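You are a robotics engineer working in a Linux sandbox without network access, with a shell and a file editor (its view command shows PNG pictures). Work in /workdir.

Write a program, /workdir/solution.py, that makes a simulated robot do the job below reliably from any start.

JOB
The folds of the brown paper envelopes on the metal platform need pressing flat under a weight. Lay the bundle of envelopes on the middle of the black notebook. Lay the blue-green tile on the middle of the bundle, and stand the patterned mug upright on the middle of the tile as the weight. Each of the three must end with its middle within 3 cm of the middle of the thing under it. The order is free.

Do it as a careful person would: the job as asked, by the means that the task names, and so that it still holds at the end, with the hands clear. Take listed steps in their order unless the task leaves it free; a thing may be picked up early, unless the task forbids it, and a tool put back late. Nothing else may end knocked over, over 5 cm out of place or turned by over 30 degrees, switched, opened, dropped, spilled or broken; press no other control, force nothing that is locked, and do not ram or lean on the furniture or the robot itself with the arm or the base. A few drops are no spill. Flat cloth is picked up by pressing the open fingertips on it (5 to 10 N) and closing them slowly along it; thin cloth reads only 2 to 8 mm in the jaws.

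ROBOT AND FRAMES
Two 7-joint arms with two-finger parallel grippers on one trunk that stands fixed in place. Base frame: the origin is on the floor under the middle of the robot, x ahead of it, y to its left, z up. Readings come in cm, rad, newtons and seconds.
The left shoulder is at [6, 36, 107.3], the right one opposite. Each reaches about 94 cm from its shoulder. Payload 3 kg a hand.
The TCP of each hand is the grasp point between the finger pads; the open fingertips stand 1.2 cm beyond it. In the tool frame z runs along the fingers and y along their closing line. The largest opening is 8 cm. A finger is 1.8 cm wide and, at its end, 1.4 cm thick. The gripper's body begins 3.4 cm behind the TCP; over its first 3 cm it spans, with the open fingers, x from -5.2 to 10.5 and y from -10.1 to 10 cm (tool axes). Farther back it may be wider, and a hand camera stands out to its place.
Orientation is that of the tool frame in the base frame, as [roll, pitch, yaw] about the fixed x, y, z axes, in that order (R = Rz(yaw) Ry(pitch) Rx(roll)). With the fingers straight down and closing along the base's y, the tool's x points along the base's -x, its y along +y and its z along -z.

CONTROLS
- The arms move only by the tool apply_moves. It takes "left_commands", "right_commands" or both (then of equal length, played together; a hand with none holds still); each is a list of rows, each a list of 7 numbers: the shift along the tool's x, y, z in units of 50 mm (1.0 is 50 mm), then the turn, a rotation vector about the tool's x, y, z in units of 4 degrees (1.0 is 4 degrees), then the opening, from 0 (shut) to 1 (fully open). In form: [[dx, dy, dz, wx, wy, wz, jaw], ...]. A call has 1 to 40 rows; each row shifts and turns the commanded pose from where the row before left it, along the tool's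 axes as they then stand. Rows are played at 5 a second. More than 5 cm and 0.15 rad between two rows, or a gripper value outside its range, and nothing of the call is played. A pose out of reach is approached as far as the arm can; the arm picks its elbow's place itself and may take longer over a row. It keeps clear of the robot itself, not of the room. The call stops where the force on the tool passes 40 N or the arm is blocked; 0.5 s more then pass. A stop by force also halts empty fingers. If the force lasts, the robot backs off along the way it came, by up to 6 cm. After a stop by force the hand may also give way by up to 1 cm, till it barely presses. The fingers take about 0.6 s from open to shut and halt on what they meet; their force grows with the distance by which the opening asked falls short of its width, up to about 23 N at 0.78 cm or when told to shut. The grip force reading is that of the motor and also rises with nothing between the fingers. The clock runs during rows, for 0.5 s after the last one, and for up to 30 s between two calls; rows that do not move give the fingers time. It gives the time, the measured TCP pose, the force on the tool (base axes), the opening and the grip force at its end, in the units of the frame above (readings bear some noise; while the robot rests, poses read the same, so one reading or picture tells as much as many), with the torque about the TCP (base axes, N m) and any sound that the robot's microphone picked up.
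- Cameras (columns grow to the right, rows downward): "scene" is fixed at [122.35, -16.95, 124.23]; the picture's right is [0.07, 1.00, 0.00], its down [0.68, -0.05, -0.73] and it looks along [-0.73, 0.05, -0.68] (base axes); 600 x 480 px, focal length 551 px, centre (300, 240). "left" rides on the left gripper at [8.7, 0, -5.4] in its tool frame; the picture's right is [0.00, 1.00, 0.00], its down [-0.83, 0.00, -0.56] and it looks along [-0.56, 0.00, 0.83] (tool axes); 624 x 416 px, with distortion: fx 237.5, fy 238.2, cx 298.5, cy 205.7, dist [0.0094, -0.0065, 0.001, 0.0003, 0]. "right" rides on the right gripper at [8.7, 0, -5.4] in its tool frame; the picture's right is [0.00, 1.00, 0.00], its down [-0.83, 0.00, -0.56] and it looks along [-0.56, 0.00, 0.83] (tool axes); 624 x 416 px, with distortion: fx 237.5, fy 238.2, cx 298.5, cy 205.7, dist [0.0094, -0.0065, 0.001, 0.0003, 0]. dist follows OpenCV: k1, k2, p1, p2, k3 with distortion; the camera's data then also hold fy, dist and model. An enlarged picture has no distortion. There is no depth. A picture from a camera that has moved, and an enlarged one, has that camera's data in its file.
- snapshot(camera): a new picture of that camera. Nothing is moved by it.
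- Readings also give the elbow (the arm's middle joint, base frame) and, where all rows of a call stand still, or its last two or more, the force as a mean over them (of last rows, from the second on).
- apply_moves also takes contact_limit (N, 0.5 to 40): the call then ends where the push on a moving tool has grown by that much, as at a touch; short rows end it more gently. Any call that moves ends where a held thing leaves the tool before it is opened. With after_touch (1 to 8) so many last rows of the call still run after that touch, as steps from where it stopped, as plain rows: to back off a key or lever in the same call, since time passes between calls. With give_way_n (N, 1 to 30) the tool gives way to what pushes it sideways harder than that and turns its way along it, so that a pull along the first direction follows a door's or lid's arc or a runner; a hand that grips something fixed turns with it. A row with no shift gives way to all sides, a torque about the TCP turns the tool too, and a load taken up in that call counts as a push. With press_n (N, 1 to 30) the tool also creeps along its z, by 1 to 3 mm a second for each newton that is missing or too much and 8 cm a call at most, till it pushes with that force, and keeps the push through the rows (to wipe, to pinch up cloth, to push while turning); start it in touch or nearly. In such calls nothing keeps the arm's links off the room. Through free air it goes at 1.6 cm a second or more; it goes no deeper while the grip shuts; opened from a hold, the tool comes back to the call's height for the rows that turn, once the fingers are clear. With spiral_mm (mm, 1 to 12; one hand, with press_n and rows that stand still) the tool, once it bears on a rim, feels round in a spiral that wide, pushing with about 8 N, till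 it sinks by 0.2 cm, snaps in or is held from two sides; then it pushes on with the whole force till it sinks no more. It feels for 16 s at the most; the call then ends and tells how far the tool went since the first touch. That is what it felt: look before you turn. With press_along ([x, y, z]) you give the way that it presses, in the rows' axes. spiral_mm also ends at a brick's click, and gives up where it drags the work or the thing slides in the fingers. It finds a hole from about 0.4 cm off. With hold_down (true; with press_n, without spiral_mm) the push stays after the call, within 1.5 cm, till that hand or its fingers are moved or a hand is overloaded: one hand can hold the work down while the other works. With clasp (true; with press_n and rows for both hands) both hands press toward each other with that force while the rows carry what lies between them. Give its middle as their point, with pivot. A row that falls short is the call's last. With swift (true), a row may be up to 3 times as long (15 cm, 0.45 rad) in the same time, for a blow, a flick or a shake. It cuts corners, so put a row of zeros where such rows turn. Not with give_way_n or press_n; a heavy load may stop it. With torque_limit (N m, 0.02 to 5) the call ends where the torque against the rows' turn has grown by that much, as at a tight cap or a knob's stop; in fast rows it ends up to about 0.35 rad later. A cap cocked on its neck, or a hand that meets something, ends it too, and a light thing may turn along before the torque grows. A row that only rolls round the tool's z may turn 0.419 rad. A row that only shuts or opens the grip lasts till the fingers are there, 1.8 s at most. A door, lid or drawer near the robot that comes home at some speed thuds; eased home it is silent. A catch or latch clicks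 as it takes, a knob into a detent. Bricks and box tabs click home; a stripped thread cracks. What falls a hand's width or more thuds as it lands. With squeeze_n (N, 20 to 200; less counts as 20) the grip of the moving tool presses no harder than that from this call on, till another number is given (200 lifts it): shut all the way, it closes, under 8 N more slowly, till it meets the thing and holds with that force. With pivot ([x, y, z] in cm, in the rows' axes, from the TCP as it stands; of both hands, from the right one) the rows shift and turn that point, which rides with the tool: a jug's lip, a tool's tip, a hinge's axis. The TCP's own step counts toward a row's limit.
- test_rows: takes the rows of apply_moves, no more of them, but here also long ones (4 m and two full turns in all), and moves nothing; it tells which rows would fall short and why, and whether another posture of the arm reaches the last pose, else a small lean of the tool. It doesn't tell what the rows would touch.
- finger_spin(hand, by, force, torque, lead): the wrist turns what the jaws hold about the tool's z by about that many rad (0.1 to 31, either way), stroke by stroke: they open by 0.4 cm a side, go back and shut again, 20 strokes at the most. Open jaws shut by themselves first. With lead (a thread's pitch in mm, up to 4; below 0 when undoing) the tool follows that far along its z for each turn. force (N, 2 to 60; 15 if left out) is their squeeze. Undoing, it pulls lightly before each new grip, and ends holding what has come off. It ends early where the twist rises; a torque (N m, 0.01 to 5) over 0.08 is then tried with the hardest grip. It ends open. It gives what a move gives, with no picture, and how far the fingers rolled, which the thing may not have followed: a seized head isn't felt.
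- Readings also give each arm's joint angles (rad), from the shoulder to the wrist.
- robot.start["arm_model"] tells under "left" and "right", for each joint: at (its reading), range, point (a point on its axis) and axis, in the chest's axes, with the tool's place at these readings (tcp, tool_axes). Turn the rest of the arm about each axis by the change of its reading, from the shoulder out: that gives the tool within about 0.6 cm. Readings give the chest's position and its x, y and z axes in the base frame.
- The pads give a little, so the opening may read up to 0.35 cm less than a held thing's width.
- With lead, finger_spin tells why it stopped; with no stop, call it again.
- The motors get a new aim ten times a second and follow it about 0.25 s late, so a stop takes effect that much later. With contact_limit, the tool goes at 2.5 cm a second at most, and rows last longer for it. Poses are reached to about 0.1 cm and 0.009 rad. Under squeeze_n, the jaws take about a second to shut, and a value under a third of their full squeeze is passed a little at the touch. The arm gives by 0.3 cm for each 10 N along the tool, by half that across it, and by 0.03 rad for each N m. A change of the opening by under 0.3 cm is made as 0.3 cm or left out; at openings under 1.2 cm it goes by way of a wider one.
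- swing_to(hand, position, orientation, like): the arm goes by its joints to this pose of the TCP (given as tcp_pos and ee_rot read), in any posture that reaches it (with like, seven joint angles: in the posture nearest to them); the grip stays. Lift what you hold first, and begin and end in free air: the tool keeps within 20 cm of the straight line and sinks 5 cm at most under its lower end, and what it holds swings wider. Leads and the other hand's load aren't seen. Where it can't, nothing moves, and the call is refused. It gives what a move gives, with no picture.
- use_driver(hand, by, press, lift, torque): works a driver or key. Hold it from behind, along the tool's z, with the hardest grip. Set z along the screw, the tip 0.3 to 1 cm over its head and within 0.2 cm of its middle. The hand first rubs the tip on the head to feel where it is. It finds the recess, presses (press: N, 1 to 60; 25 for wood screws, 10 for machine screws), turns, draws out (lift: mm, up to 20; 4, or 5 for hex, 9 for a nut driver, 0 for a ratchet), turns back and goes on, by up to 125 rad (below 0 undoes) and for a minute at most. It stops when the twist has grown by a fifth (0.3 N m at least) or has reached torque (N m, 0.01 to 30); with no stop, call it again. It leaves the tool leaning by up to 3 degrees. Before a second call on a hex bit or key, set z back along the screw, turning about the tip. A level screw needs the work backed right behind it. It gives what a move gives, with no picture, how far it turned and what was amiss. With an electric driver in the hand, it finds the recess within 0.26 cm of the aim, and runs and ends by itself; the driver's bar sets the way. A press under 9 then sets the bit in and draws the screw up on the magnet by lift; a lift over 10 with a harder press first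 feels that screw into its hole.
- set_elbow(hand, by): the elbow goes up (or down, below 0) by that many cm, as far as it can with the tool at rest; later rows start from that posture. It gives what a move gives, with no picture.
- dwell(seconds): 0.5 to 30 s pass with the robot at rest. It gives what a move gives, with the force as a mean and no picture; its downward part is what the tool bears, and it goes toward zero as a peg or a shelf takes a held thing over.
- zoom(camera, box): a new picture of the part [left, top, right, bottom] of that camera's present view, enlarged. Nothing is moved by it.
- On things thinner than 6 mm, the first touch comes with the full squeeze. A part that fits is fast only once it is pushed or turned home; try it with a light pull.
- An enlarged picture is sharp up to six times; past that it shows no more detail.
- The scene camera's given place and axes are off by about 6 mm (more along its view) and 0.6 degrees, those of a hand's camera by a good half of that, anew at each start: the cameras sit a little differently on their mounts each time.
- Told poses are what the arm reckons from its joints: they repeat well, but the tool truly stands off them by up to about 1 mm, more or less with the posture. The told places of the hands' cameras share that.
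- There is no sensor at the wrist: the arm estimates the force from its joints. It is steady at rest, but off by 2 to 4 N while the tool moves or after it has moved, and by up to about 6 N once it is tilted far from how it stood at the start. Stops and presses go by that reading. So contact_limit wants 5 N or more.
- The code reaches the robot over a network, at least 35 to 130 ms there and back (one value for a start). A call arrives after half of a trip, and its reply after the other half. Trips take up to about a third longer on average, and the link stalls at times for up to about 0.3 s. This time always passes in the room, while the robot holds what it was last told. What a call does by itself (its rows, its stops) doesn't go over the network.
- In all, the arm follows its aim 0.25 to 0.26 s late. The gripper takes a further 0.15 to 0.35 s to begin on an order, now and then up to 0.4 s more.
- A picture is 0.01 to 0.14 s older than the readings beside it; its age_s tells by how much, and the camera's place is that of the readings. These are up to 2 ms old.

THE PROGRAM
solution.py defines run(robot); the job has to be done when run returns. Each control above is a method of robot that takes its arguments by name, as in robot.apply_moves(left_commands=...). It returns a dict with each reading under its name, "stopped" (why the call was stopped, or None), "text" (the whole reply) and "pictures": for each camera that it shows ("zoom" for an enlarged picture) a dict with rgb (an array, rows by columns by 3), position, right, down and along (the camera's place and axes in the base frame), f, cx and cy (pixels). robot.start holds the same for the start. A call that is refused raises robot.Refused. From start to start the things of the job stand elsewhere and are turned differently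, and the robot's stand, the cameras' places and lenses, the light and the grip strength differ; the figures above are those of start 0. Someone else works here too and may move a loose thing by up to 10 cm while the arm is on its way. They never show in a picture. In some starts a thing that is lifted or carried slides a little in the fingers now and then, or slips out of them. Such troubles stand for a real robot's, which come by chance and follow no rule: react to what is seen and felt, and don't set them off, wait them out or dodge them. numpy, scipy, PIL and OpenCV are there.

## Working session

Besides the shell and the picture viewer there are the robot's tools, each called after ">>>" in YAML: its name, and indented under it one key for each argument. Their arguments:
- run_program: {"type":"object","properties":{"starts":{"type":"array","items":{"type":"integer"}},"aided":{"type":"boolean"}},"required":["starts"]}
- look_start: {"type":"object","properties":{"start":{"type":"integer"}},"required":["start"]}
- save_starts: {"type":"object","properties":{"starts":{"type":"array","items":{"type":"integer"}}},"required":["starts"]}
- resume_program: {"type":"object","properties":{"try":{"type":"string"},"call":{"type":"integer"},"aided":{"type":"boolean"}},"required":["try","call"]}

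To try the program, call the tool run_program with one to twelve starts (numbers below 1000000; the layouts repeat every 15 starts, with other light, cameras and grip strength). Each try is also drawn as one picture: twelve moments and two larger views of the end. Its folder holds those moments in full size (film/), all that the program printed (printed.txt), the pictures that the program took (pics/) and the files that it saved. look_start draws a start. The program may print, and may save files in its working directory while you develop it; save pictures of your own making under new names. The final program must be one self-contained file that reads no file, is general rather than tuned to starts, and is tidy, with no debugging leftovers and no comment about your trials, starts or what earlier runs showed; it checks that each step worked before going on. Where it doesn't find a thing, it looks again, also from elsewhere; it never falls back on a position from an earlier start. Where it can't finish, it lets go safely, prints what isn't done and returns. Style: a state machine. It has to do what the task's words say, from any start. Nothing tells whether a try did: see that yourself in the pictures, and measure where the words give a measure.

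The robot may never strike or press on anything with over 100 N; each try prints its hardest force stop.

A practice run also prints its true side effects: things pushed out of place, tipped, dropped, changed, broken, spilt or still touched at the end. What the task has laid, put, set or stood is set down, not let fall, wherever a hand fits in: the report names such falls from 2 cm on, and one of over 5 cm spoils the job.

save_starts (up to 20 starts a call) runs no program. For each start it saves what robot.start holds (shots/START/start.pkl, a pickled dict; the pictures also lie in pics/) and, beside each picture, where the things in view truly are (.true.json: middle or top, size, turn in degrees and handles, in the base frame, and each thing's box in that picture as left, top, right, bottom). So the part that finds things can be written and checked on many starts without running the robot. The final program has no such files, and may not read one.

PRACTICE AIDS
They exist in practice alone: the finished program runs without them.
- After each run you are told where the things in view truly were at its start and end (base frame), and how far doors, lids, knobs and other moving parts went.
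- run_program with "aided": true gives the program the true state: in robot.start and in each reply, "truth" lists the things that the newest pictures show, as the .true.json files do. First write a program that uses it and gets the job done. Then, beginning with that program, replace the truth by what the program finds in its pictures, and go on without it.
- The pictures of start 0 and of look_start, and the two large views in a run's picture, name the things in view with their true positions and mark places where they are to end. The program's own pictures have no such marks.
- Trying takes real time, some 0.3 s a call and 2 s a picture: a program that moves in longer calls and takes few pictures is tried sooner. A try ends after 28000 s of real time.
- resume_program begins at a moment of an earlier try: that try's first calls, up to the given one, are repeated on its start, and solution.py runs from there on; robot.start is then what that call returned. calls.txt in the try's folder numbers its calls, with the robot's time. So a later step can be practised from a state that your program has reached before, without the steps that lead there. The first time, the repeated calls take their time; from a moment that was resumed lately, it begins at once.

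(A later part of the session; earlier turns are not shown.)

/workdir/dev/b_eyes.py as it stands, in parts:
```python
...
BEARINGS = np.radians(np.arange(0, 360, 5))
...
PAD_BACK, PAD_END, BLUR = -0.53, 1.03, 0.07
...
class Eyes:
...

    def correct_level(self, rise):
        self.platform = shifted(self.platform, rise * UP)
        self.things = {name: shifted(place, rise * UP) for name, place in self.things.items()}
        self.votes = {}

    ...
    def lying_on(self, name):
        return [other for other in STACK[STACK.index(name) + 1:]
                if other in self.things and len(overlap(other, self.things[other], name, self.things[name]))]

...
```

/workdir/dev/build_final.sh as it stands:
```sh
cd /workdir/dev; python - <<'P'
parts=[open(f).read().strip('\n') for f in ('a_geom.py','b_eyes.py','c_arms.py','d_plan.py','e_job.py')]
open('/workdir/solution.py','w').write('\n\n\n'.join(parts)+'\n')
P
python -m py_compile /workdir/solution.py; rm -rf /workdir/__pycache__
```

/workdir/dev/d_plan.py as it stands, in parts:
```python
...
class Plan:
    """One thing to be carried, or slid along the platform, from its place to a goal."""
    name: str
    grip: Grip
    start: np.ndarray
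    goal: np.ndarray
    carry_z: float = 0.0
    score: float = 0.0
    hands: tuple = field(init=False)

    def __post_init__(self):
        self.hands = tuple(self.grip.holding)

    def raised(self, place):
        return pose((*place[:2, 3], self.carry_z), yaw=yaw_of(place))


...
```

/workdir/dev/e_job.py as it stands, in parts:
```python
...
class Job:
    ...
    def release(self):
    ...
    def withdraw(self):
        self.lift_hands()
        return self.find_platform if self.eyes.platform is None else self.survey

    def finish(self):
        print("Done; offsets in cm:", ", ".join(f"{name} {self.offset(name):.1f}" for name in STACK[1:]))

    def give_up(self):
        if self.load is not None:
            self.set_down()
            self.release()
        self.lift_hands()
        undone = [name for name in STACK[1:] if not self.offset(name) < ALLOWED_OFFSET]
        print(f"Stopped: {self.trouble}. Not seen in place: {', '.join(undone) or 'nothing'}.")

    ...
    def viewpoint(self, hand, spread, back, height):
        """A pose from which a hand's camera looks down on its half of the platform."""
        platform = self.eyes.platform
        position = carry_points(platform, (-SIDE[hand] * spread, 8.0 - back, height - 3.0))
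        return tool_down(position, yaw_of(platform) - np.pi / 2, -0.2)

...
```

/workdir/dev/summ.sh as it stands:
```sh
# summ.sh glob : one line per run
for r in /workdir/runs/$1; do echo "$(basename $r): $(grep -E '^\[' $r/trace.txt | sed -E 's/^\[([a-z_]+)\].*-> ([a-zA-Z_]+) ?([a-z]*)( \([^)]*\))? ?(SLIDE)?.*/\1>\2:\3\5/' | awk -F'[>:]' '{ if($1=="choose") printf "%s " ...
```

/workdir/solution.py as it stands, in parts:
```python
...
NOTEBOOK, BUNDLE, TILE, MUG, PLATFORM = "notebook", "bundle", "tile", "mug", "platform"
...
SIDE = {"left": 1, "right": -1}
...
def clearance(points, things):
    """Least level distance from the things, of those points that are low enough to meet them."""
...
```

```bash
cd /workdir/dev; sh summ.sh '028*'; grep -c 'left the tool' ../runs/028*/trace.txt | tr '\n' ' '; grep -E 'SHORT|NOTE' ../runs/028*/trace.txt | cut -c1-300 | head; grep -hE 'sag' ../runs/028*/trace.txt | awk '$2>0.25'; grep -vE '^    look' ../runs/028_start45/trace.txt | sed -n 8,40p | cut -c1-200
```

```text
028_start45: H <bundleSLIDE> <bundle> <tile> <mug> finish  z=56.78
028_start46: H <bundleSLIDE> <bundle> <tile> <mug> finish  z=56.76
028_start47: H <bundle> <bundle> <tile> <mug> finish  z=56.83
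028_start48: H <bundle> <tile> <mug> finish  z=56.84
028_start49: H <bundle> <tile> <tile> <mug> finish  z=56.82
028_start50: H <bundle> <tile> <mug> finish  z=56.78
028_start51: H <bundle> <tile> <mug> finish  z=56.78
028_start52: H <bundle> <tile> <mug> finish  z=56.82
028_start53: H <bundle> <tile> <tile> <mug> finish  z=56.84
028_start54: H <bundle> <tile> <mug> finish  z=56.85
028_start55: H <bundle> A! <bundle> <tile> <mug> finish  z=56.81
028_start56: H <bundle> <tile> A! <tile> <tile> <mug> finish  z=56.85
../runs/028_start45/trace.txt:0 ../runs/028_start46/trace.txt:0 ../runs/028_start47/trace.txt:2 ../runs/028_start48/trace.txt:0 ../runs/028_start49/trace.txt:1 ../runs/028_start50/trace.txt:0 ../runs/028_start51/trace.txt:0 ../runs/028_start52/trace.txt:0 ../runs/028_start53/trace.txt:1 ../runs/028_start54/trace.txt:0 ../runs/028_start55/trace.txt:0 ../runs/028_start56/trace.txt:1     sag 1.2 
    sag 0.4000000000000001 
      r [64.29, -27.21, 58.05] F[0.9, 0.9, 1.8] w1.51  stopped in row 24 (right hand): TOUCH 
[feel_platform] t=31 cpu=0.3 -> withdraw (57.0 0.0 56.8 y-58 t0) z=56.78
[withdraw] t=35 cpu=0.0 -> survey
[survey] t=40 cpu=0.6 -> find_handle
[find_handle] t=56 cpu=0.3 -> choose
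[choose] t=56 cpu=0.4 -> approach bundle ('right',) SLIDE goal(65.2 -10.1 56.8 y45 t0) score 0.0 (64.2 -8.3 59.4 y-135 t0)
[approach] t=70 cpu=1.0 -> slide
      r [64.47, -8.15, 60.4] F[-0.2, 0.0, 0.0] w5.70   
      r [64.41, -8.22, 59.43] F[-0.1, -0.2, -0.4] w5.70  stopped in row 10 (right hand): TOUCH 
      r [64.39, -8.23, 59.43] F[-1.5, -0.9, 4.0] w5.70   
      r [65.26, -9.88, 59.44] F[-2.3, 3.8, 8.4] w5.70   
[slide] t=77 cpu=0.0 -> withdraw
[withdraw] t=81 cpu=0.0 -> survey
[survey] t=86 cpu=0.6 -> choose
[choose] t=86 cpu=0.1 -> approach bundle ('left', 'right') carry goal(53.5 8.7 58.1 y35 t0) score 6.9 (68.9 1.4 58.3 y90 t16) (60.9 -21.8 58.3 y-90 t16)
[approach] t=97 cpu=1.4 -> grip
      l [69.0, 2.22, 60.42] F[-1.2, -1.0, -0.9] w2.96 | r [60.87, -22.9, 60.39] F[0.5, -0.6, 0.6] w3.02 sq -0.5 span 26.40  
      l [68.99, 2.21, 60.18] F[0.4, 1.0, -0.1] w2.96 | r [60.93, -22.97, 60.24] F[-0.1, -0.2, 0.7] w3.02 sq 0.6 span 26.44  
      l [68.95, 2.2, 58.26] F[-1.5, -0.9, 0.3] w2.96 | r [60.94, -22.96, 58.26] F[-0.4, -0.8, 1.2] w3.02 sq -0.2 span 26.40 stopped in row 16 (right hand): TOUCH 
      l [68.94, 2.27, 58.28] F[-1.1, -0.6, -0.8] w2.96 | r [60.77, -22.95, 58.27] F[-0.1, -1.7, 0.8] w3.02 sq 0.4 span 26.51  
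      l [68.95, 1.48, 58.3] F[0.8, 0.3, 1.5] w2.96 | r [60.87, -22.14, 58.29] F[-0.5, -2.5, 0.4] w3.02 sq 1.5 span 24.96  
      l [69.06, 1.24, 58.43] F[4.9, 8.4, -1.6] w3.04 | r [61.01, -21.9, 58.26] F[-3.7, -8.7, 1.3] w3.07 sq 9.5 span 24.50  
[grip] t=107 cpu=0.0 -> carry
      l [69.08, 1.23, 61.01] F[3.9, 10.2, -2.0] w3.08 | r [60.9, -21.89, 60.84] F[-4.1, -11.0, -2.0] w3.10 sq 11.3 span 24.53  
      l [66.65, 5.94, 61.04] F[3.9, 6.9, -1.2] w3.07 | r [57.67, -16.91, 60.89] F[-5.0, -10.1, -1.2] w3.09 sq 9.5 span 24.55  
      l [64.29, 10.53, 61.05] F[4.6, 7.2, -1.2] w3.06 | r [54.37, -11.96, 60.94] F[-4.9, -9.6, -0.2] w3.08 sq 9.6 span 24.58  
      l [62.02, 15.05, 61.07] F[4.5, 6.8, -0.8] w3.07 | r [51.09, -6.9, 60.87] F[-5.5, -9.7, -0.9] w3.09 sq 9.6 span 24.52  
      l [59.56, 19.59, 61.14] F[7.1, 7.8, -0.8] w3.07 | r [47.78, -1.91, 60.89] F[-6.3, -9.1, -0.9] w3.09 sq 10.6 span 24.52  
[carry] t=119 cpu=1.4 -> set_down
      l [59.69, 19.62, 59.61] F[2.2, 2.6, -0.4] w3.02 | r [47.66, -1.9, 59.41] F[-2.0, -3.0, 0.2] w2.57 sq 3.5 span 24.66 stopped in row 13 (right hand): TOUCH 
[set_down] t=122 cpu=0.0 -> release
[release] t=124 cpu=0.0 -> withdraw
[withdraw] t=128 cpu=0.0 -> survey
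```

View /workdir/runs/028_start45/film.png

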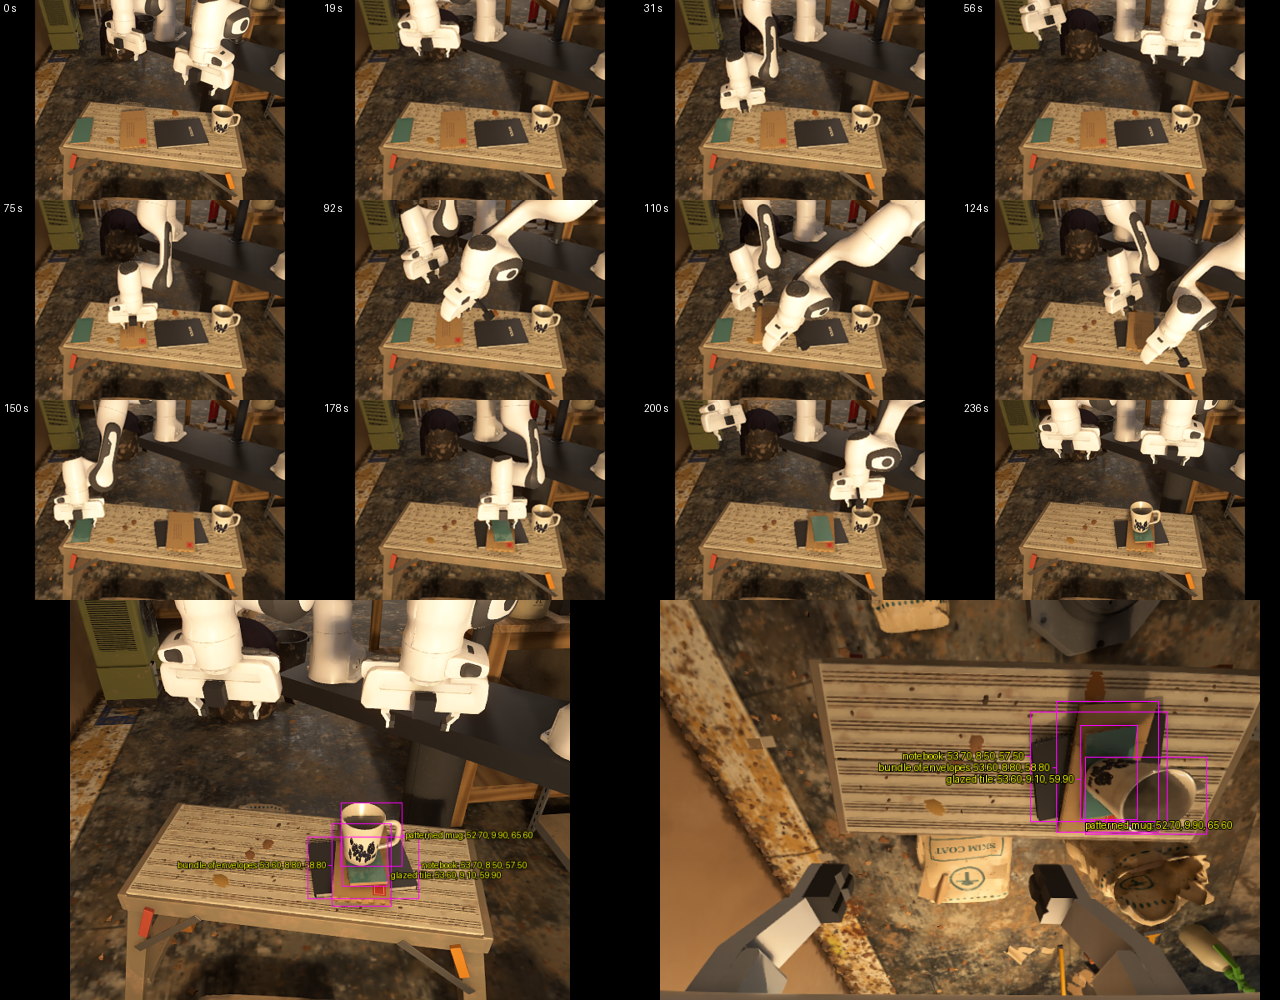

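```bash
cd /workdir/dev; grep -B6 -A8 'left the tool' ../runs/028_start47/trace.txt | cut -c1-230; cat c_arms.py | sed -n 1,12p >/dev/null; sh build_final.sh; sed -n '/^# -* the job/,$p' ../solution.py
```

```text
      l [63.69, 0.46, 60.89] F[4.5, 8.6, -1.1] w3.05 | r [53.23, -21.3, 60.69] F[-6.8, -9.4, -1.6] w3.07 sq 10.6 span 24.14  
    look9 n= m? rim 0.00@49 0.00@60
      l [62.3, 4.82, 60.87] F[7.2, 7.4, 0.5] w3.05 | r [49.0, -15.32, 60.61] F[-8.2, -8.6, -1.3] w3.07 sq 10.9 span 24.14  
    look10 n= m? rim 0.00@48 0.00@52
      l [60.79, 8.99, 60.96] F[5.8, 4.0, -1.0] w3.05 | r [45.03, -9.27, 60.65] F[-9.6, -7.4, -0.8] w3.07 sq 9.3 span 24.12  
    look11 n= m? rim 0.00@47 0.00@44
      l [59.76, 11.7, 60.94] F[-1.8, 0.2, -0.9] w2.95 | r [42.41, -5.31, 60.63] F[-3.5, 1.3, -0.5] w3.00 sq 0.2 span 24.30 stopped in row 6 (left hand): the held thing left the tool 
[carry] t=82 cpu=1.5 -> set_down
[set_down] t=82 cpu=0.0 -> release
[release] t=84 cpu=0.0 -> withdraw
[withdraw] t=88 cpu=0.0 -> survey
    look12 n(50.1 4.5 56.8 y-45 t0) b(51.3 2.8 58.1 y17 t0) t(71.0 -27.3 56.8 y45 t0) m(40.9 18.0 56.8 y125 t0) rim 0.85@31 0.40@36 handle 3.9/0.3
[survey] t=93 cpu=0.6 -> choose
[choose] t=93 cpu=0.1 -> approach bundle ('left', 'right') carry goal(50.1 4.5 58.1 y15 t0) score 7.6 (60.1 11.1 59.6 y62 t8) (42.5 -5.6 59.6 y-118 t8)
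    look13 b(51.3 3.0 58.1 y18 t0) m= rim 0.47@27 0.53@30
--
      r [65.65, -19.23, 62.32] F[-1.0, -0.2, -2.1] w7.46   
    look23 b= m= rim 0.85@44 0.00@60
      r [60.57, -11.31, 62.26] F[-1.4, -0.2, -1.0] w7.46   
    look24 b= m= rim 0.85@44 0.00@49
      r [55.47, -3.45, 62.29] F[-0.1, 0.2, -0.8] w7.46   
    look25 b= m= rim 0.85@44 0.00@39
      r [50.37, 4.47, 62.22] F[-1.6, 0.3, -0.2] w6.29  stopped in row 10 (right hand): the held thing left the tool 
[carry] t=164 cpu=1.0 -> set_down
[set_down] t=164 cpu=0.0 -> release
[release] t=166 cpu=0.0 -> withdraw
[withdraw] t=170 cpu=0.0 -> survey
    look26 n(50.2 4.8 56.8 y-44 t0) b(50.2 4.4 58.1 y14 t0) t(50.6 4.2 59.5 y4 t0) m= rim 0.87@31 0.47@34 handle 3.8/0.4
[survey] t=174 cpu=0.6 -> choose
[choose] t=174 cpu=0.3 -> approach mug ('right',) carry goal(51.0 3.5 60.3 y124 t0) score 7.7 (43.0 15.0 65.0 y-145 t7)
    look27 m(40.9 18.5 56.8 y125 t0) rim 0.84@44 0.79@17 handle 7.3/0.4
# ---------------------------------------------------------------- the job

GOOD_OFFSET, FAIR_OFFSET, ALLOWED_OFFSET = 1.6, 2.5, 3.0
TRAVEL_HEIGHT, HOVER_HEIGHT = 19.0, 3.5
CLASP_FORCE, SLIDE_FORCE = 11.0, 8.0
HELD_WIDTH = {TILE: (7.05, 7.9), MUG: (0.15, 0.9)}
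SPAN_SLACK = 1.2  # by which the hands' distance may differ from that of a clasped bundle's corners
TOUCH_GAP = 0.07  # how far over a surface the fingertips read after a touch
VIEWPOINTS = ((17, 10, 36), (21, 4, 32), (15, 16, 31), (25, 10, 39), (17, 10, 36))
LEG = {BUNDLE: 7.0, TILE: 10.0, MUG: 6.0}
MAX_LEGS, MAX_DEAD_ENDS, MAX_TRIES, MAX_STATES = 30, 2, 20, 600


class Job:
    """The state machine. Each state is a method that returns the next one, or None at the end."""

    def __init__(self, robot):
        self.arms = Arms(robot)
        self.eyes = Eyes(self.arms)
        self.felt = None  # the point at which the platform's height was felt
        self.plan = None
        self.load = None  # the pose of the thing in the hands, while there is one
        self.tries = dict.fromkeys(SIZE, 0)
        self.failed = []  # the grips that failed since a thing was last moved
        self.dead_ends = 0  # how many surveys in a row have led to no plan
        self.trouble = "too many steps were needed"

    def run(self):
        state = self.calibrate
        for _ in range(MAX_STATES):
            try:
                state = state()
            except self.arms.robot.Refused as refusal:
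                print("A move was refused:", refusal)
                state = self.set_down if self.load is not None and state != self.set_down else self.withdraw
            if state is None:
                return
        self.give_up()

    # ---- states

    def calibrate(self):
        """Raise the hands and find how their cameras sit."""
        self.arms.travel(self.overview(48, 20))
        self.eyes.calibrate()
        return self.find_platform

    def find_platform(self):
        """Look at the space ahead of the robot, from further places if need be."""
        for ahead, aside in ((48, 20), (42, 30), (56, 16)):
            self.arms.travel(self.overview(ahead, aside))
            if self.eyes.find_platform():
                return self.survey
        return self.fail("the platform was not found")

    def survey(self):
        """Find all four things from above the platform, from further places if need be."""
        missing = set(STACK)
        for viewpoint in VIEWPOINTS[self.dead_ends:]:
            self.arms.opening.update(dict.fromkeys(HANDS, JAW_MAX))
            self.arms.travel({hand: self.viewpoint(hand, *viewpoint) for hand in HANDS})
            missing -= self.eyes.look(STACK)
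            if not missing:
                break
        else:
            return self.fail("not found: " + ", ".join(sorted(missing)))
        if self.felt is None or self.plan is None and clearance(self.felt, self.eyes.things) < 1.5:
            return self.feel_platform
        return self.choose if self.eyes.handle_known() else self.find_handle

    def find_handle(self):
        """Look at the mug from several sides, until it is clear which way its handle points."""
        middle = self.eyes.things[MUG][:3, 3]
        hand = "left" if middle[1] > 0 else "right"
        self.make_way([hand])
        for turn in np.radians([-60, 60, 0, -110, 110]):
            heading = easy_heading(hand, middle) + turn
            tool = tool_down(middle + [11 * np.cos(heading), 11 * np.sin(heading), 25], heading)
            if reach_margin(hand, tool) > LEAST_REACH and self.arms.go({hand: tool}):
                self.eyes.look([MUG])
                if self.eyes.handle_known():
                    break
        self.arms.travel({hand: self.viewpoint(hand, *VIEWPOINTS[0])})
        return self.choose

    def feel_platform(self):
        """Touch a bare spot of the platform, which tells its height better than the cameras do."""
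        arms = self.arms
        self.tries[PLATFORM] += 1
        if self.tries[PLATFORM] > MAX_TRIES:
            return self.fail("the platform's height could not be felt")
        hand, tool = bare_spot(self.eyes.platform, self.eyes.things)
        self.make_way([hand])
        arms.opening[hand] = 1.5
        if not arms.go({hand: self.at_travel_height(tool)}):
            return self.withdraw
        self.eyes.look(roughly=[MUG])
        if room_for_fingers(tool, self.eyes.things) < 1.0:
            return self.withdraw
        arms.go({hand: shifted(tool, 3.0 * UP)}, 1.5)
        arms.go({hand: shifted(tool, 2.5 * UP)}, CAREFUL)
        rise = arms.lower({hand: tool}, 2.5)
        if arms.readings["stopped"] and abs(rise) < 2.3:
            self.eyes.correct_level(rise - TOUCH_GAP)
            self.felt = carry_points(arms.tool(hand), [(0, 0, TIP)])
        return self.withdraw

    def choose(self):
        """Plan the next step for the lowest thing that is not yet where it belongs."""
        name = next((name for name in STACK[1:] if not self.in_place(name)), None)
        if name is None:
            return self.finish
        self.tries[name] += 1
        if self.tries[name] > MAX_TRIES:
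            return self.fail(f"the {name} could not be put in place")
        self.plan = self.next_move(name)
        self.dead_ends = 0 if self.plan else self.dead_ends + 1
        if self.dead_ends > MAX_DEAD_ENDS:
            return self.fail(f"there is no room to move the {name}")
        return self.approach if self.plan else self.survey

    def approach(self):
        """Hover over the grip and look again from close by, until the thing stays where it was seen."""
        plan, arms = self.plan, self.arms
        self.make_way(plan.hands)
        arms.opening.update(dict.fromkeys(plan.hands, plan.grip.opening))
        if not arms.go({hand: self.at_travel_height(tool) for hand, tool in self.open_poses().items()}):
            self.failed.append(plan.grip)
            return self.withdraw
        if not self.confirm(aim_anew=True):
            return self.withdraw
        depth = MUG_GRIP_DEPTH if plan.name == MUG else 0.0
        for height in (HOVER_HEIGHT + 4, HOVER_HEIGHT, HOVER_HEIGHT):
            if not arms.go(self.open_poses(height + depth), 1.5):
                self.failed.append(plan.grip)
                return self.withdraw
            # The bundle is measured best from high up; lower down it is only checked.
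            if not self.confirm(aim_anew=plan.name != BUNDLE):
                return self.withdraw
        return self.grip if plan.carry_z else self.slide

    def grip(self):
        """Come down round the thing and take hold of it."""
        plan, arms = self.plan, self.arms
        self.failed.append(plan.grip)
        free = TIP + MUG_GRIP_DEPTH if plan.name == MUG else SIZE[plan.name][2]
        arms.go(self.open_poses(free + 0.7), 1.0)
        arms.go(self.open_poses(free + 0.5), CAREFUL)
        if plan.name == MUG:
            if arms.lower(self.open_poses()) > 0.5:
                return self.withdraw
        else:
            rise = arms.lower(self.open_poses(), 0.4)
            if rise > 0.35:
                return self.withdraw
            arms.go(self.open_poses(max(rise + 0.05, -0.1)), CAREFUL)
        if plan.name == BUNDLE:
            self.clasp()
        else:
            arms.set_jaws(plan.hands, SIZE[TILE][1] - 1.2 if plan.name == TILE else 0.0)
        if not self.holding():
            return self.release
        self.load = plan.start
        return self.carry

    def carry(self):
        """Lift the thing just clear of the others and take it over its goal in short legs."""
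        plan = self.plan
        marks = wall_marks(self.eyes.view(plan.hands[0]), self.load) if plan.name == MUG else None
        for _ in range(MAX_LEGS):
            over_goal = plan.raised(plan.goal)
            way = max(apart(self.load, over_goal), 10 * np.linalg.norm(turn_between(self.load, over_goal)))
            if self.load[2, 3] < plan.carry_z - 0.1:
                went = self.move_load(plan.raised(self.load), CAREFUL)
            elif way > 0.3:
                went = self.move_load(blend(self.load, over_goal, 1 / np.ceil(way / LEG[plan.name])), 1.0)
            else:
                break
            if not went:
                break
            self.failed = []
            if plan.name == MUG:
                sag = mug_sag(self.eyes.view(plan.hands[0]), self.load, marks)
                self.load = shifted(self.load, -sag * (sag > 0.25) * UP)
            self.watch_way()
        return self.set_down

    def set_down(self):
        """Lower the thing until it bears on what is under it."""
        rest = self.under_load()
        self.eyes.expect(self.plan.name, rest)
        if self.loaded():
            drop = self.load[2, 3] - rest[2, 3]
            self.arms.lower({hand: shifted(self.arms.tool(hand), -drop * UP) for hand in self.plan.hands}, 1.5)
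        return self.release

    def release(self):
        plan, arms = self.plan, self.arms
        self.load = None
        if plan.name == BUNDLE:
            arms.go({hand: shifted(arms.tool(hand) @ pose((1.2, 0, 0)), 0.3 * UP) for hand in HANDS}, 0.3)
        else:
            arms.set_jaws(plan.hands, plan.grip.opening)
        return self.withdraw

    def slide(self):
        """Draw a flat thing to a place with room for the fingers, with the fingertips on top of it."""
        plan, arms = self.plan, self.arms
        self.failed = []
        (hand, tool), = self.open_poses().items()
        arms.go({hand: shifted(tool, 1.0 * UP)}, 1.0)
        # An end that overhangs tips down to the platform under the fingertips.
        depth = carry_points(tool, TIP * UP)[2] - self.eyes.platform[2, 3] - SIZE[plan.name][2] / 2
        if arms.lower({hand: tool}, depth) < 0.8 and arms.readings["stopped"]:
            arms.shift([hand], -0.2 * UP, CREEP)
            arms.move_load([hand], plan.raised(plan.start), plan.raised(plan.goal), 0.4,
                           press_n=SLIDE_FORCE, contact_limit=2 * SLIDE_FORCE)
        return self.withdraw

    def withdraw(self):
        self.lift_hands()
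        return self.find_platform if self.eyes.platform is None else self.survey

    def finish(self):
        print("Done; offsets in cm:", ", ".join(f"{name} {self.offset(name):.1f}" for name in STACK[1:]))

    def give_up(self):
        if self.load is not None:
            self.set_down()
            self.release()
        self.lift_hands()
        undone = [name for name in STACK[1:] if not self.offset(name) < ALLOWED_OFFSET]
        print(f"Stopped: {self.trouble}. Not seen in place: {', '.join(undone) or 'nothing'}.")

    # ---- what the states share

    def fail(self, trouble):
        self.trouble = trouble
        return self.give_up

    @staticmethod
    def below(name):
        return STACK[STACK.index(name) - 1]

    def offset(self, name):
        """How far a thing's middle is from that of the thing that belongs under it."""
        things, below = self.eyes.things, self.below(name)
        if name not in things or below not in things or things[name][2, 2] < np.cos(0.09):
            return np.inf
        middles = [things[name]]
        if name == MUG:
            middles.append(things[MUG] @ pose(((HANDLE_REACH - MUG_RADIUS) / 2, 0, 0)))
        return max(apart(middle, things[below]) for middle in middles)

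    def in_place(self, name):
        settled = name == MUG or self.eyes.lying_on(name) or self.tries[name] >= MAX_TRIES - 2
        return self.offset(name) < (FAIR_OFFSET if settled else GOOD_OFFSET)

    def next_move(self, name):
        """A plan that puts a thing in place, or first clears the way for that; None if there is none."""
        things, below = self.eyes.things, self.below(name)
        covers = self.eyes.lying_on(name) or [other for other in self.eyes.lying_on(below) if other == MUG != name]
        name, base = (covers[-1], None) if covers else (name, below)
        plan = self.plan_among(things, name, base)
        if plan:
            return plan
        for hindrance in reversed(STACK[STACK.index(name) + 1:]):
            planner = Planner(self.eyes.platform, things, hindrance)
            if self.eyes.lying_on(hindrance) or not self.plan_among(planner.others, name, base):
                continue
            for spot in planner.goals_aside():
                plan = planner.carry([spot])
                if plan and self.plan_among({**things, hindrance: plan.goal}, name, base):
                    return plan
            if hindrance != MUG:
                return planner.slide()
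        return None

    def plan_among(self, things, name, base):
        """A carry onto `base`, or aside if that is None; a slide instead if the thing cannot be gripped."""
        planner = Planner(self.eyes.platform, things, name)
        goals = list(planner.goals_on(things[base]) if base else planner.goals_aside())
        untried = [grip for grip in GRIPS[name] if grip not in self.failed]
        plan = planner.carry(goals, untried) or planner.carry(goals)
        if name != MUG and (len(self.failed) >= 3 or planner.best_ease(planner.place) == -np.inf):
            return planner.slide() or plan
        return plan

    @staticmethod
    def overview(ahead, aside):
        return {hand: tool_down((ahead, aside * SIDE[hand], 100), np.pi, -0.2) for hand in HANDS}

    def viewpoint(self, hand, spread, back, height):
        """A pose from which a hand's camera looks down on its half of the platform."""
        platform = self.eyes.platform
        position = carry_points(platform, (-SIDE[hand] * spread, 8.0 - back, height - 3.0))
        return tool_down(position, yaw_of(platform) - np.pi / 2, -0.2)

    def make_way(self, busy):
        """Take the other hand out of the way, with its camera turned to the platform."""
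        for hand in set(HANDS) - set(busy):
            position = np.array([54.0, 44.0 * SIDE[hand], self.eyes.platform[2, 3] + 31.0])
            away = position - self.eyes.platform[:3, 3]
            self.arms.travel({hand: tool_down(position, np.arctan2(away[1], away[0]), 0.25)})

    def at_travel_height(self, tool):
        return shifted(tool, max(self.eyes.platform[2, 3] + TRAVEL_HEIGHT - tool[2, 3], 0.0) * UP)

    def lift_hands(self):
        if self.eyes.platform is None:
            return
        low = [hand for hand in HANDS if self.arms.tool(hand)[2, 3] < self.eyes.platform[2, 3] + TRAVEL_HEIGHT - 1]
        if low:
            self.arms.go({hand: self.arms.tool(hand) @ pose((0, 0, -1.5)) for hand in low}, CAREFUL)
            self.arms.shift(low, 2.5 * UP, 0.8)
            self.arms.go({hand: self.at_travel_height(self.arms.tool(hand)) for hand in low})

    def open_poses(self, height=0.0):
        """The planned poses of the open hands round the thing, raised along its own z."""
        raised = self.plan.start @ pose((0, 0, height))
        return {hand: raised @ tool for hand, tool in self.plan.grip.around.items()}

    def something_moved(self, names):
        before = dict(self.eyes.things)
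        seen = self.eyes.look(roughly=names, slack=FAR_SLACK)
        return any(apart(before[name], self.eyes.things[name]) > MOVED for name in seen)

    def confirm(self, aim_anew):
        """Look at the planned thing again. False if it is lost or something has been moved."""
        plan, before = self.plan, dict(self.eyes.things)
        seen = self.eyes.look([plan.name] if aim_anew else [], [plan.name, MUG], NEAR_SLACK)
        if plan.name not in seen or any(apart(before[name], self.eyes.things[name]) > MOVED for name in seen):
            return False
        plan.start = self.eyes.things[plan.name]
        return True

    def clasp(self):
        """Close the hands on the bundle's corners till they press on it."""
        arms, grip = self.arms, self.plan.grip
        closer = {hand: shifted(arms.tool(hand), 0.8 * self.plan.start[:3, :3]
                                @ (grip.holding[hand] - grip.around[hand])[:3, 3]) for hand in HANDS}
        arms.go(closer, 0.2, contact_limit=TOUCH_FORCE)
        for _ in range(7):
            arms.hold_still(HANDS, 3, clasp=True, press_n=CLASP_FORCE, pivot=arms.pivot())
            if arms.squeeze() > 0.6 * CLASP_FORCE or arms.span() < grip.span() - SPAN_SLACK:
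                break

    def loaded(self):
        """Whether there is anything in the hands."""
        if self.plan.name == BUNDLE:
            return self.arms.squeeze() > 4.0
        return self.arms.width(self.plan.hands[0]) > HELD_WIDTH[self.plan.name][0]

    def holding(self):
        """Whether the thing is in the hands and sits as it should."""
        arms, plan = self.arms, self.plan
        if plan.name == BUNDLE:
            return self.loaded() and abs(arms.span() - plan.grip.span()) < SPAN_SLACK
        return self.loaded() and arms.width(plan.hands[0]) < HELD_WIDTH[plan.name][1]

    def move_load(self, end, step):
        """One leg of a carry. True if it went through and the thing is still held."""
        hands, arms = self.plan.hands, self.arms
        options = dict(clasp=True, press_n=CLASP_FORCE) if len(hands) == 2 else {}
        went = arms.move_load(hands, self.load, end, step, **options)
        self.load = end
        if went and not self.holding():
            # A thing that swings in the grip spoils the readings for a moment, so they are taken again.
            went = arms.move_load(hands, end, end, step, **options)
        return went and self.holding()

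    def watch_way(self):
        """Look at the other things, and choose the goal anew if one of them was moved."""
        plan, eyes = self.plan, self.eyes
        eyes.expect(plan.name, self.load)
        below = self.below(plan.name)
        on_stack = apart(eyes.things[below], plan.goal) < MOVED
        if apart(self.load, plan.goal) > 4.0 and self.something_moved({below, MUG} - {plan.name}):
            planner = Planner(eyes.platform, {**eyes.things, plan.name: self.under_load()}, plan.name)
            goals = planner.goals_on(eyes.things[below]) if on_stack else planner.goals_aside()
            anew = planner.carry(goals, [plan.grip]) or planner.carry(planner.goals_aside(), [plan.grip])
            plan.goal = anew.goal if anew else plan.start

    def under_load(self):
        """The pose in which the load would rest if it were lowered here."""
        return self.eyes.resting(self.plan.name, self.load[:3, 3], yaw_of(self.load))


def run(robot):
    Job(robot).run()
```

```bash
cd /workdir/dev; python - <<'E'
def sub(f,a,b,n=1):
    s=open(f).read(); assert s.count(a)==n,(f,a,s.count(a)); open(f,'w').write(s.replace(a,b))
f='e_job.py'
sub(f,'''                state = self.set_down if self.load is not None and state != self.set_down else self.withdraw
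''','''                state = self.way_out(state)
''')
sub(f,'''    def fail(self, trouble):''','''    def way_out(self, state):
        """The state that follows one which could not be carried through."""
        if self.load is None:
            return self.withdraw
        return self.release if state == self.set_down else self.set_down

    def fail(self, trouble):''')
sub(f,'''        else:
            return self.fail("not found: " + ", ".join(sorted(missing)))
        if self.felt is None or self.plan is None and clearance(self.felt, self.eyes.things) < 1.5:
''','''        else:
            self.eyes.forget(missing)
            return self.fail("not found: " + ", ".join(sorted(missing)))
        # If a thing now lies where the platform was felt, it may be that thing which was touched.
        if self.felt is None or (self.plan is None and clearance(self.felt, self.eyes.things) < 1.5):
''')
sub('b_eyes.py','''    def correct_level(self, rise):''','''    def forget(self, names):
        self.things = {name: place for name, place in self.things.items() if name not in names}

    def correct_level(self, rise):''')
sub(f,'''        covers = self.eyes.lying_on(name) or [other for other in self.eyes.lying_on(below) if other == MUG != name]
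''','''        covers = self.eyes.lying_on(name)
        if not covers and name != MUG and MUG in self.eyes.lying_on(below):
            covers = [MUG]
''')
sub(f,'''GOOD_OFFSET, FAIR_OFFSET, ALLOWED_OFFSET = 1.6, 2.5, 3.0
''','''# A thing is laid again if it is off by more than the first, or by more than the second once it bears another.
GOOD_OFFSET, FAIR_OFFSET, ALLOWED_OFFSET = 1.6, 2.5, 3.0
''')
sub(f,'''HELD_WIDTH = {TILE: (7.05, 7.9), MUG: (0.15, 0.9)}
''','''HELD_WIDTH = {TILE: (7.05, 7.9), MUG: (0.15, 0.9)}  # the openings between which a thing sits well in the jaws
''')
sub(f,'''VIEWPOINTS = ((17, 10, 36), (21, 4, 32), (15, 16, 31), (25, 10, 39), (17, 10, 36))
LEG = {BUNDLE: 7.0, TILE: 10.0, MUG: 6.0}
''','''# Where the hands look from: along the platform from its middle, across it, and above it.
VIEWPOINTS = ((17, -2, 33), (21, 4, 29), (15, -8, 28), (25, -2, 36), (17, -2, 33))
LEG = {BUNDLE: 7.0, TILE: 10.0, MUG: 6.0}  # how far a thing is carried between two checks
''')
sub(f,'''    def viewpoint(self, hand, spread, back, height):''','''    def viewpoint(self, hand, along, across, height):''')
sub(f,'(-SIDE[hand] * spread, 8.0 - back, height - 3.0)','(-SIDE[hand] * along, across, height)')
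sub(f,'''    def release(self):
''','''    def release(self):
        """Let go: the hands back off the bundle's corners, or the jaws open."""
''')
sub(f,'''    def withdraw(self):
''','''    def withdraw(self):
        """Raise the hands clear of the things, to see what the step has done."""
''')
sub(f,'''    def finish(self):
''','''    def finish(self):
        """The last survey showed the whole stack in place, with the hands high above it."""
''')
sub(f,'''    def give_up(self):
''','''    def give_up(self):
        """Put down what is held, raise the hands and tell what is not done."""
''')
sub('d_plan.py','''    """One thing to be carried, or slid along the platform, from its place to a goal."""''','''    """One thing to be carried at `carry_z` from its place to a goal, or slid there if that is 0."""''')
E
sh build_final.sh; sed -n '1,/^# -* arms/p' ../solution.py | sed -n '205,700p' | head -330; grep -niE 'debug|trial|start [0-9]|open\(|pickle|truth' ../solution.py; awk 'length>119' ../solution.py; wc -l ../solution.py
```

```text
# ---------------------------------------------------------------- seeing

MOVED = 1.8  # a thing that is seen farther than this from its last place has been moved
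NEAR_SLACK, FAR_SLACK = 2.5, 5.0  # how far a flat thing's colour can mislead from low down, and from afar
TIPPINGS = ((0, 0), (0, 1.2), (0, -1.2), (1.2, 0), (-1.2, 0))
RIM_RADIUS = 4.05
BEARINGS = np.radians(np.arange(0, 360, 5))
BALL = np.vstack([circle(np.cos(a), np.sin(a), 12) for a in np.radians([-90, -60, -30, 0, 30, 60, 90])])
HANDLE_LINE = np.array([[4.6, 0, 8.6], [6.6, 0, 8.6], [7.5, 0, 7.8], [7.65, 0, 6.0],
                        [7.55, 0, 3.8], [6.7, 0, 2.9], [4.6, 0, 2.1]])
HANDLE_PIECES = np.array([np.vstack([start + 0.52 * BALL, end + 0.52 * BALL])
                          for start, end in zip(HANDLE_LINE, HANDLE_LINE[1:])])
MUG_BODY = np.vstack([circle(MUG_RADIUS - 0.5, 0.0), circle(MUG_RADIUS, SIZE[MUG][2])])
MUG_WALL = np.array([circle(np.interp(z, (0, SIZE[MUG][2]), (MUG_FOOT_RADIUS + 0.2, MUG_RADIUS)), z, 180)
                     for z in np.arange(2.0, SIZE[MUG][2] + 0.6, 0.08)])
WRIST = lattice(np.linspace(-7, 7, 4), np.linspace(-7, 7, 4), (-10, -17, -24, -31))
PAD_BACK, PAD_END, BLUR = -0.53, 1.03, 0.07
# The heights between which a flat thing shows its colour.
COLOURED = {NOTEBOOK: (0.8, 1.2), BUNDLE: (0.2, 1.2), TILE: (0.8, 0.8)}


class View:
    """A picture of a hand's camera, and where the points of the base frame lie in it."""

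    def __init__(self, picture, offset=0.0):
        self.picture = picture
        self.position = picture["position"] + offset
        self.axes = np.array([picture["right"], picture["down"], picture["along"]])
        self.colour = np.log(blur(picture["rgb"].astype(np.float32), 0.7) + 4)
        self.free = np.ones(self.colour.shape[:2], np.float32)  # 0 where something is in the way
        self.likeness = {}

    def pixels(self, points):
        own = (points - self.position) @ self.axes.T
        x, y = np.moveaxis(own[..., :2] / np.maximum(own[..., 2:], 0.01), -1, 0)
        k1, k2, p1, p2, k3 = self.picture["dist"]
        square = np.minimum(x * x + y * y, 4.0)
        gain = 1 + square * (k1 + square * (k2 + square * k3))
        column = self.picture["f"] * (x * gain + 2 * p1 * x * y + p2 * (square + 2 * x * x))
        row = self.picture["fy"] * (y * gain + 2 * p2 * x * y + p1 * (square + 2 * y * y))
        return np.stack([self.picture["cx"] + column, self.picture["cy"] + row], -1) - 0.5

    def sample(self, image, points):
        """The image's values at a 2-D array of points, and which of them are in plain sight."""
        pixels = self.pixels(points).clip(-9, 9999).astype(np.float32)
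        return (cv2.remap(image, pixels, None, cv2.INTER_LINEAR, borderMode=cv2.BORDER_REPLICATE),
                cv2.remap(self.free, pixels, None, cv2.INTER_LINEAR) > 0.99)

    def distance(self, points):
        return np.linalg.norm(points - self.position, axis=-1)

    def steep(self, points):
        """Which points are seen from high enough to tell where on a level surface they lie."""
        return self.position[2] - points[..., 2] > 0.33 * self.distance(points)

    def hide(self, points, margin):
        """Leave out what lies behind the hull of these points, and a margin in pixels round it."""
        points = points[(points - self.position) @ self.axes[2] > 1.0]
        if len(points):
            hull = cv2.convexHull(self.pixels(points).round().astype(np.int32))
            cv2.fillConvexPoly(self.free, hull, 0)
            cv2.polylines(self.free, [hull], True, 0, 2 * margin)

    def platform_colour(self, platform):
        colours, seen = self.sample(self.colour, plane(platform, *SIZE[PLATFORM][:2], 0.5))
        colours = colours[seen]
        return np.median(colours[colours[:, 1] >= np.percentile(colours[:, 1], 70)], 0)

    def rate_colours(self, reference):
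        """Rate each pixel from -1 to 1 for each flat thing, by its colour beside that of the platform."""
        red, green, blue = np.moveaxis(self.colour - reference, -1, 0)
        greenness = (green - red - 0.2) / 0.2
        ratings = {TILE: greenness, BUNDLE: (red - blue + 0.2 * np.maximum(green, -0.4) - 0.14) / 0.13,
                   NOTEBOOK: np.minimum((blue - red - 0.22 * green - 0.24) / 0.14, -1.5 * greenness)}
        self.likeness = {name: rating.clip(-1, 1) for name, rating in ratings.items()}


def plane(frame, length, width, cell):
    """A grid of points round a frame's origin; its columns run along x and its rows along y."""
    xs, ys = (cell * np.arange(-int(side / 2 / cell), int(side / 2 / cell) + 1) for side in (length, width))
    return carry_points(frame, np.stack(np.broadcast_arrays(xs[None], ys[:, None], 0.0), -1))


def unit(vectors):
    return vectors / np.linalg.norm(vectors, axis=-1, keepdims=True)


def along_line(line, spacing):
    """Points spread along a line of straight pieces, and the line's direction at each."""
    points, directions = [], []
    for start, end in zip(line, line[1:]):
        count = int(np.linalg.norm(end - start) / spacing) + 1
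        points.append(start + np.outer((np.arange(count) + 0.5) / count, end - start))
        directions.append(np.tile(unit(end - start), (count, 1)))
    return np.vstack(points), np.vstack(directions)


def blur(image, sigma):
    return cv2.GaussianBlur(image, (0, 0), sigma)


def grain(image, floor):
    """Each pixel's edge as a complex number: twice the gradient's angle, and a strength that nears 1 over `floor`."""
    gradient = np.atleast_3d(cv2.Sobel(image, -1, 1, 0) + 1j * cv2.Sobel(image, -1, 0, 1)) / 8
    return (gradient ** 2).sum(-1) / ((np.abs(gradient) ** 2).sum(-1) + floor ** 2)


def correlate(image, kernel):
    return cv2.filter2D(image.astype(np.float32), -1, kernel.astype(np.float32), borderType=cv2.BORDER_CONSTANT)


def rectangle_kernel(name, turn, cell):
    length, width, _ = SIZE[name]
    points = plane(pose(yaw=-turn), *[np.hypot(length, width) + cell] * 2, cell)
    return np.clip(0.5 - box_distance(points, length / 2, width / 2) / cell, 0, 1) * cell ** 2


def peak(scores, grid):
    index = np.unravel_index(scores.argmax(), scores.shape)
    return scores[index], grid[index]


def find_edges(view, image, points, directions, reach):
    """Where the image drops on the way out across an outline that runs counter-clockwise as it is seen.

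    Returns the points that have a clear edge within reach, the ways out, the offsets along them and weights.
    """
    outward = unit(np.cross(directions, view.position - points))
    offsets = np.linspace(-1.25 * reach, 1.25 * reach, 61)
    profiles, seen = view.sample(image, points[:, None] + offsets[:, None] * outward[:, None])
    step = np.r_[np.ones(6), 0, -np.ones(6)] / 6
    drops = ndimage.correlate1d(profiles, step, mode="nearest") * ndimage.minimum_filter1d(seen, 13, mode="constant")
    # Of several drops, the outline's is the one with the most of the thing before it and the least after it.
    filled = np.cumsum(profiles * seen, 1) / 12
    best = (drops + np.where(drops > 0, filled - filled.max(1, keepdims=True), -np.inf)).argmax(1)
    clear = drops[np.arange(len(best)), best] > 0.6
    return points[clear], outward[clear], offsets[best[clear]], (20 / view.distance(points[clear])) ** 4


def fit_edges(edges, middle, stiffness, tolerance):
    """The shift, and the turn about the upright through `middle`, that take an outline onto its edges."""
    points, outward, offsets, weights = (np.concatenate(part) for part in zip(*edges))
    rows = np.column_stack([outward, np.cross(points - middle, outward)[:, 2]])
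    motion, trust = np.zeros(4), weights
    for _ in range(6):
        motion = np.linalg.solve(rows.T * trust @ rows + np.diag(stiffness), rows.T * trust @ offsets)
        trust = weights / (1 + ((rows @ motion - offsets) / tolerance) ** 2)
    return motion[:3], motion[3]


def mount_offset(tool, pictures, openings):
    """How far a hand's camera sits off its told place, in the tool's axes.

    What differs between two pictures with different openings are the fingers, whose places are known.
    """
    first, second = (View(picture) for picture in pictures)
    change = first.colour - second.colour
    fingers = np.minimum(np.linalg.norm(change - np.median(change, (0, 1)), axis=-1) / 0.3 - 1, 1).astype(np.float32)
    outlines = []
    for opening, side in itertools.product(openings, (1, -1)):
        front, inner = FINGER_HALF_WIDTH, opening / 2 - BLUR
        line = np.array([[front, inner + 1.0, PAD_END], [front, inner, PAD_END], [-front, inner, PAD_END],
                         [-front, inner, PAD_BACK], [-front, inner + 0.6, PAD_BACK]]) * [1, side, 1]
        outlines.append(along_line(carry_points(tool, line[::side]), 0.1))
    points, directions = (np.vstack(part) for part in zip(*outlines))
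    offset = np.zeros(3)
    for reach in (0.9, 0.5, 0.3, 0.2):
        edges = find_edges(View(pictures[0], offset), fingers, points, directions, reach)
        offset -= fit_edges([edges], tool[:3, 3], (1, 1, 1, 1e9), reach / 5)[0]
    return offset @ tool[:3, :3]


def level_of_best_match(views, frame):
    """The height at which the two cameras' pictures agree over the largest area."""
    greys = [blur(view.colour[..., 1], 1.3) for view in views]
    grid = plane(frame, 90, 110, 0.5)

    def area(z):
        images, seen = zip(*(view.sample(grey, grid + z * UP) for view, grey in zip(views, greys)))
        first, second = (image - blur(image, 4) for image in images)
        match = blur(2 * first * second, 3) / blur(first ** 2 + second ** 2 + 1e-3, 3)
        return np.sum(np.maximum(match - 0.5, 0) * seen[0] * seen[1])

    return max(np.arange(35.0, 80.0, 0.5), key=area)


def search_platform(views):
    """The pose of the platform's top, known by the ribs along it, or None."""
    frame, cell = pose((55, 0, 0)), 0.25
    grid = plane(shifted(frame, level_of_best_match(views, frame) * UP), 110, 130, cell)
    ribs = []
    for view in views:
        colours, seen = view.sample(view.colour, grid)
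        ribs.append(ndimage.gaussian_filter(grain(colours, 0.04) * seen, 3)[::4, ::4])
    best = (0.0, None, None)
    for yaw in np.radians(np.arange(-180, 0, 1.5)):
        across = np.max([(-rib * np.exp(-2j * yaw)).real for rib in ribs], 0)
        scores = correlate(np.maximum(across - 0.3, 0), rectangle_kernel(PLATFORM, yaw, 4 * cell))
        score, middle = peak(scores, grid[::4, ::4])
        if score > best[0]:
            best = (score, middle, yaw)
    return pose(best[1], yaw=best[2]) if best[0] > 100 else None


def wall_marks(view, place):
    """The level edges on the side of the mug that faces the camera, unrolled and scaled to a length of one."""
    wall, eye = MUG_WALL[..., :2], local_points(place, view.position)[:2]
    facing = np.sum(unit(wall) * unit(eye - wall), -1) > 0.45
    colours, seen = view.sample(view.colour, carry_points(place, MUG_WALL))
    marks = np.tanh(np.gradient(blur(colours[..., 1], 1.5), axis=0) / 0.04) * seen * facing
    return marks / (np.linalg.norm(marks) + 1e-6)


def mug_sag(view, place, marks):
    """How far the mug hangs below this place, by the marks that it showed when it was gripped."""
    sags = np.arange(-0.3, 3.0, 0.1)
    matches = np.array([np.sum(wall_marks(view, shifted(place, -sag * UP)) * marks) for sag in sags])
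    return sags[matches.argmax()] if matches.max() > 0.25 else 0.0


class Eyes:
    """Finds the platform and the things on it with the hands' cameras."""

    def __init__(self, arms):
        self.arms = arms
        self.mount = {hand: np.zeros(3) for hand in HANDS}
        self.platform = None
        self.references = []  # the platform's colour in each camera
        self.things = {}
        self.weight_at = dict.fromkeys(STACK, (0, 0))  # which way each thing was seen to tip
        self.votes = {}  # for each place from which the mug was seen, the scores of its handle's bearings

    def calibrate(self):
        openings, pictures = [], []
        for opening in (1.5, JAW_MAX):
            self.arms.set_jaws(HANDS, opening)
            self.arms.hold_still(HANDS, 2)
            openings.append({hand: self.arms.width(hand) for hand in HANDS})
            pictures.append({hand: self.arms.picture(hand) for hand in HANDS})
        for hand in HANDS:
            self.mount[hand] = mount_offset(self.arms.tool(hand), [each[hand] for each in pictures],
                                            [each[hand] for each in openings])

    def view(self, hand):
        """A new picture of a hand's camera, with both hands left out."""
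        view = View(self.arms.picture(hand), self.arms.tool(hand)[:3, :3] @ self.mount[hand])
        for other in HANDS:
            parts = [finger_points(self.arms.width(other), side) for side in (1, -1)] + [GRIPPER_BODY]
            for part in parts + ([GRIPPER_CAMERA, WRIST] if other != hand else []):
                view.hide(carry_points(self.arms.tool(other), part), 5)
        return view

    def views(self):
        return [self.view(hand) for hand in HANDS]

    def find_platform(self):
        views = self.views()
        self.platform = search_platform(views)
        if self.platform is not None:
            self.references = [view.platform_colour(self.platform) for view in views]
        return self.platform is not None

    def look(self, closely=(), roughly=(), slack=0.0):
        """Measure some things closely and check that others have stayed. Returns the names of those seen.

        They are taken from the top one down, as each may hide the next. A flat thing counts as moved
        only if it is seen farther than `slack` from its last place.
        """
        views, seen = self.views(), set()
        for view, reference in zip(views, self.references):
            view.rate_colours(reference)
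        for name in reversed(STACK):
            if name in (*closely, *roughly):
                close = name in closely
                place = self.find_mug(views, close) if name == MUG else self.find_flat(name, views, close, slack)
                if place is not None:
                    self.things[name] = place
                    seen.add(name)
            for view in views:
                for part in self.solids(name):
                    view.hide(part, 1)
        for name in STACK:
            if name in seen:
                place = self.things[name]
                self.things[name] = self.resting(name, place[:3, 3], yaw_of(place), self.weight_at[name])
        return seen

    def expect(self, name, place):
        """Take note that the hands have brought a thing to a place."""
        self.things[name] = place
        if name == MUG:
            self.votes = {"hand": 2.0 * np.exp(-(wrap(BEARINGS - yaw_of(place)) / 0.25) ** 2)}

    def forget(self, names):
        self.things = {name: place for name, place in self.things.items() if name not in names}

    def correct_level(self, rise):
        self.platform = shifted(self.platform, rise * UP)
        self.things = {name: shifted(place, rise * UP) for name, place in self.things.items()}
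        self.votes = {}

    def handle_known(self):
        votes = sum(self.votes.values())
        rivals = np.abs(wrap(BEARINGS - BEARINGS[votes.argmax()])) > 0.5
        return votes.max() - votes[rivals].max() > 1.3

    def resting(self, name, position, yaw, weight_at=(0, 0)):
        return at_rest(name, *position[:2], yaw, self.things, self.platform[2, 3], weight_at)

    def lying_on(self, name):
        return [other for other in STACK[STACK.index(name) + 1:]
                if other in self.things and len(overlap(other, self.things[other], name, self.things[name]))]

    def solids(self, name):
        if name not in self.things:
            return []
        if name == MUG:
            parts = [MUG_BODY, *HANDLE_PIECES]
        else:
            parts = [np.vstack([body_points(name), body_points(name) + SIZE[name][2] * UP])]
        return [carry_points(self.things[name], part) for part in parts]

    def search_grid(self, z, cell, margin):
        """A level grid over the platform and a margin round it, and each point's distance outside the platform."""
        length, width, _ = SIZE[PLATFORM]
        grid = plane(self.platform, length + 2 * margin, width + 2 * margin, cell)
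        outside = box_distance(local_points(self.platform, grid), length / 2, width / 2)
        return grid + (z - self.platform[2, 3]) * UP, outside

1441 ../solution.py
```

```bash
cd /workdir/dev; python - <<'E'
def sub(f,a,b,n=1):
    s=open(f).read(); assert s.count(a)==n,(f,a,s.count(a)); open(f,'w').write(s.replace(a,b))
f='b_eyes.py'
sub(f,'''(1.2, 0), (-1.2, 0))
RIM_RADIUS = 4.05
BEARINGS''','''(1.2, 0), (-1.2, 0))  # shifts of weight that tip a thing each way
# The mug's shape: its rim, and its handle as a row of rounded pieces that may point in any bearing.
RIM_RADIUS = 4.05
BEARINGS''')
sub(f,'''PAD_BACK, PAD_END, BLUR = -0.53, 1.03, 0.07
''','''PAD_BACK, PAD_END = -0.53, 1.03  # a finger pad's ends along the tool's z
EDGE_SPREAD = 0.07  # by how much a finger's outline looks larger than it is
''')
sub(f,'opening / 2 - BLUR','opening / 2 - EDGE_SPREAD')
E
sh build_final.sh; cp ../solution.py /workdir/dev/final_v1.py; md5sum ../solution.py
```

```text
2cc76a77e7dc2ac81af9bca073c93c95  ../solution.py
```

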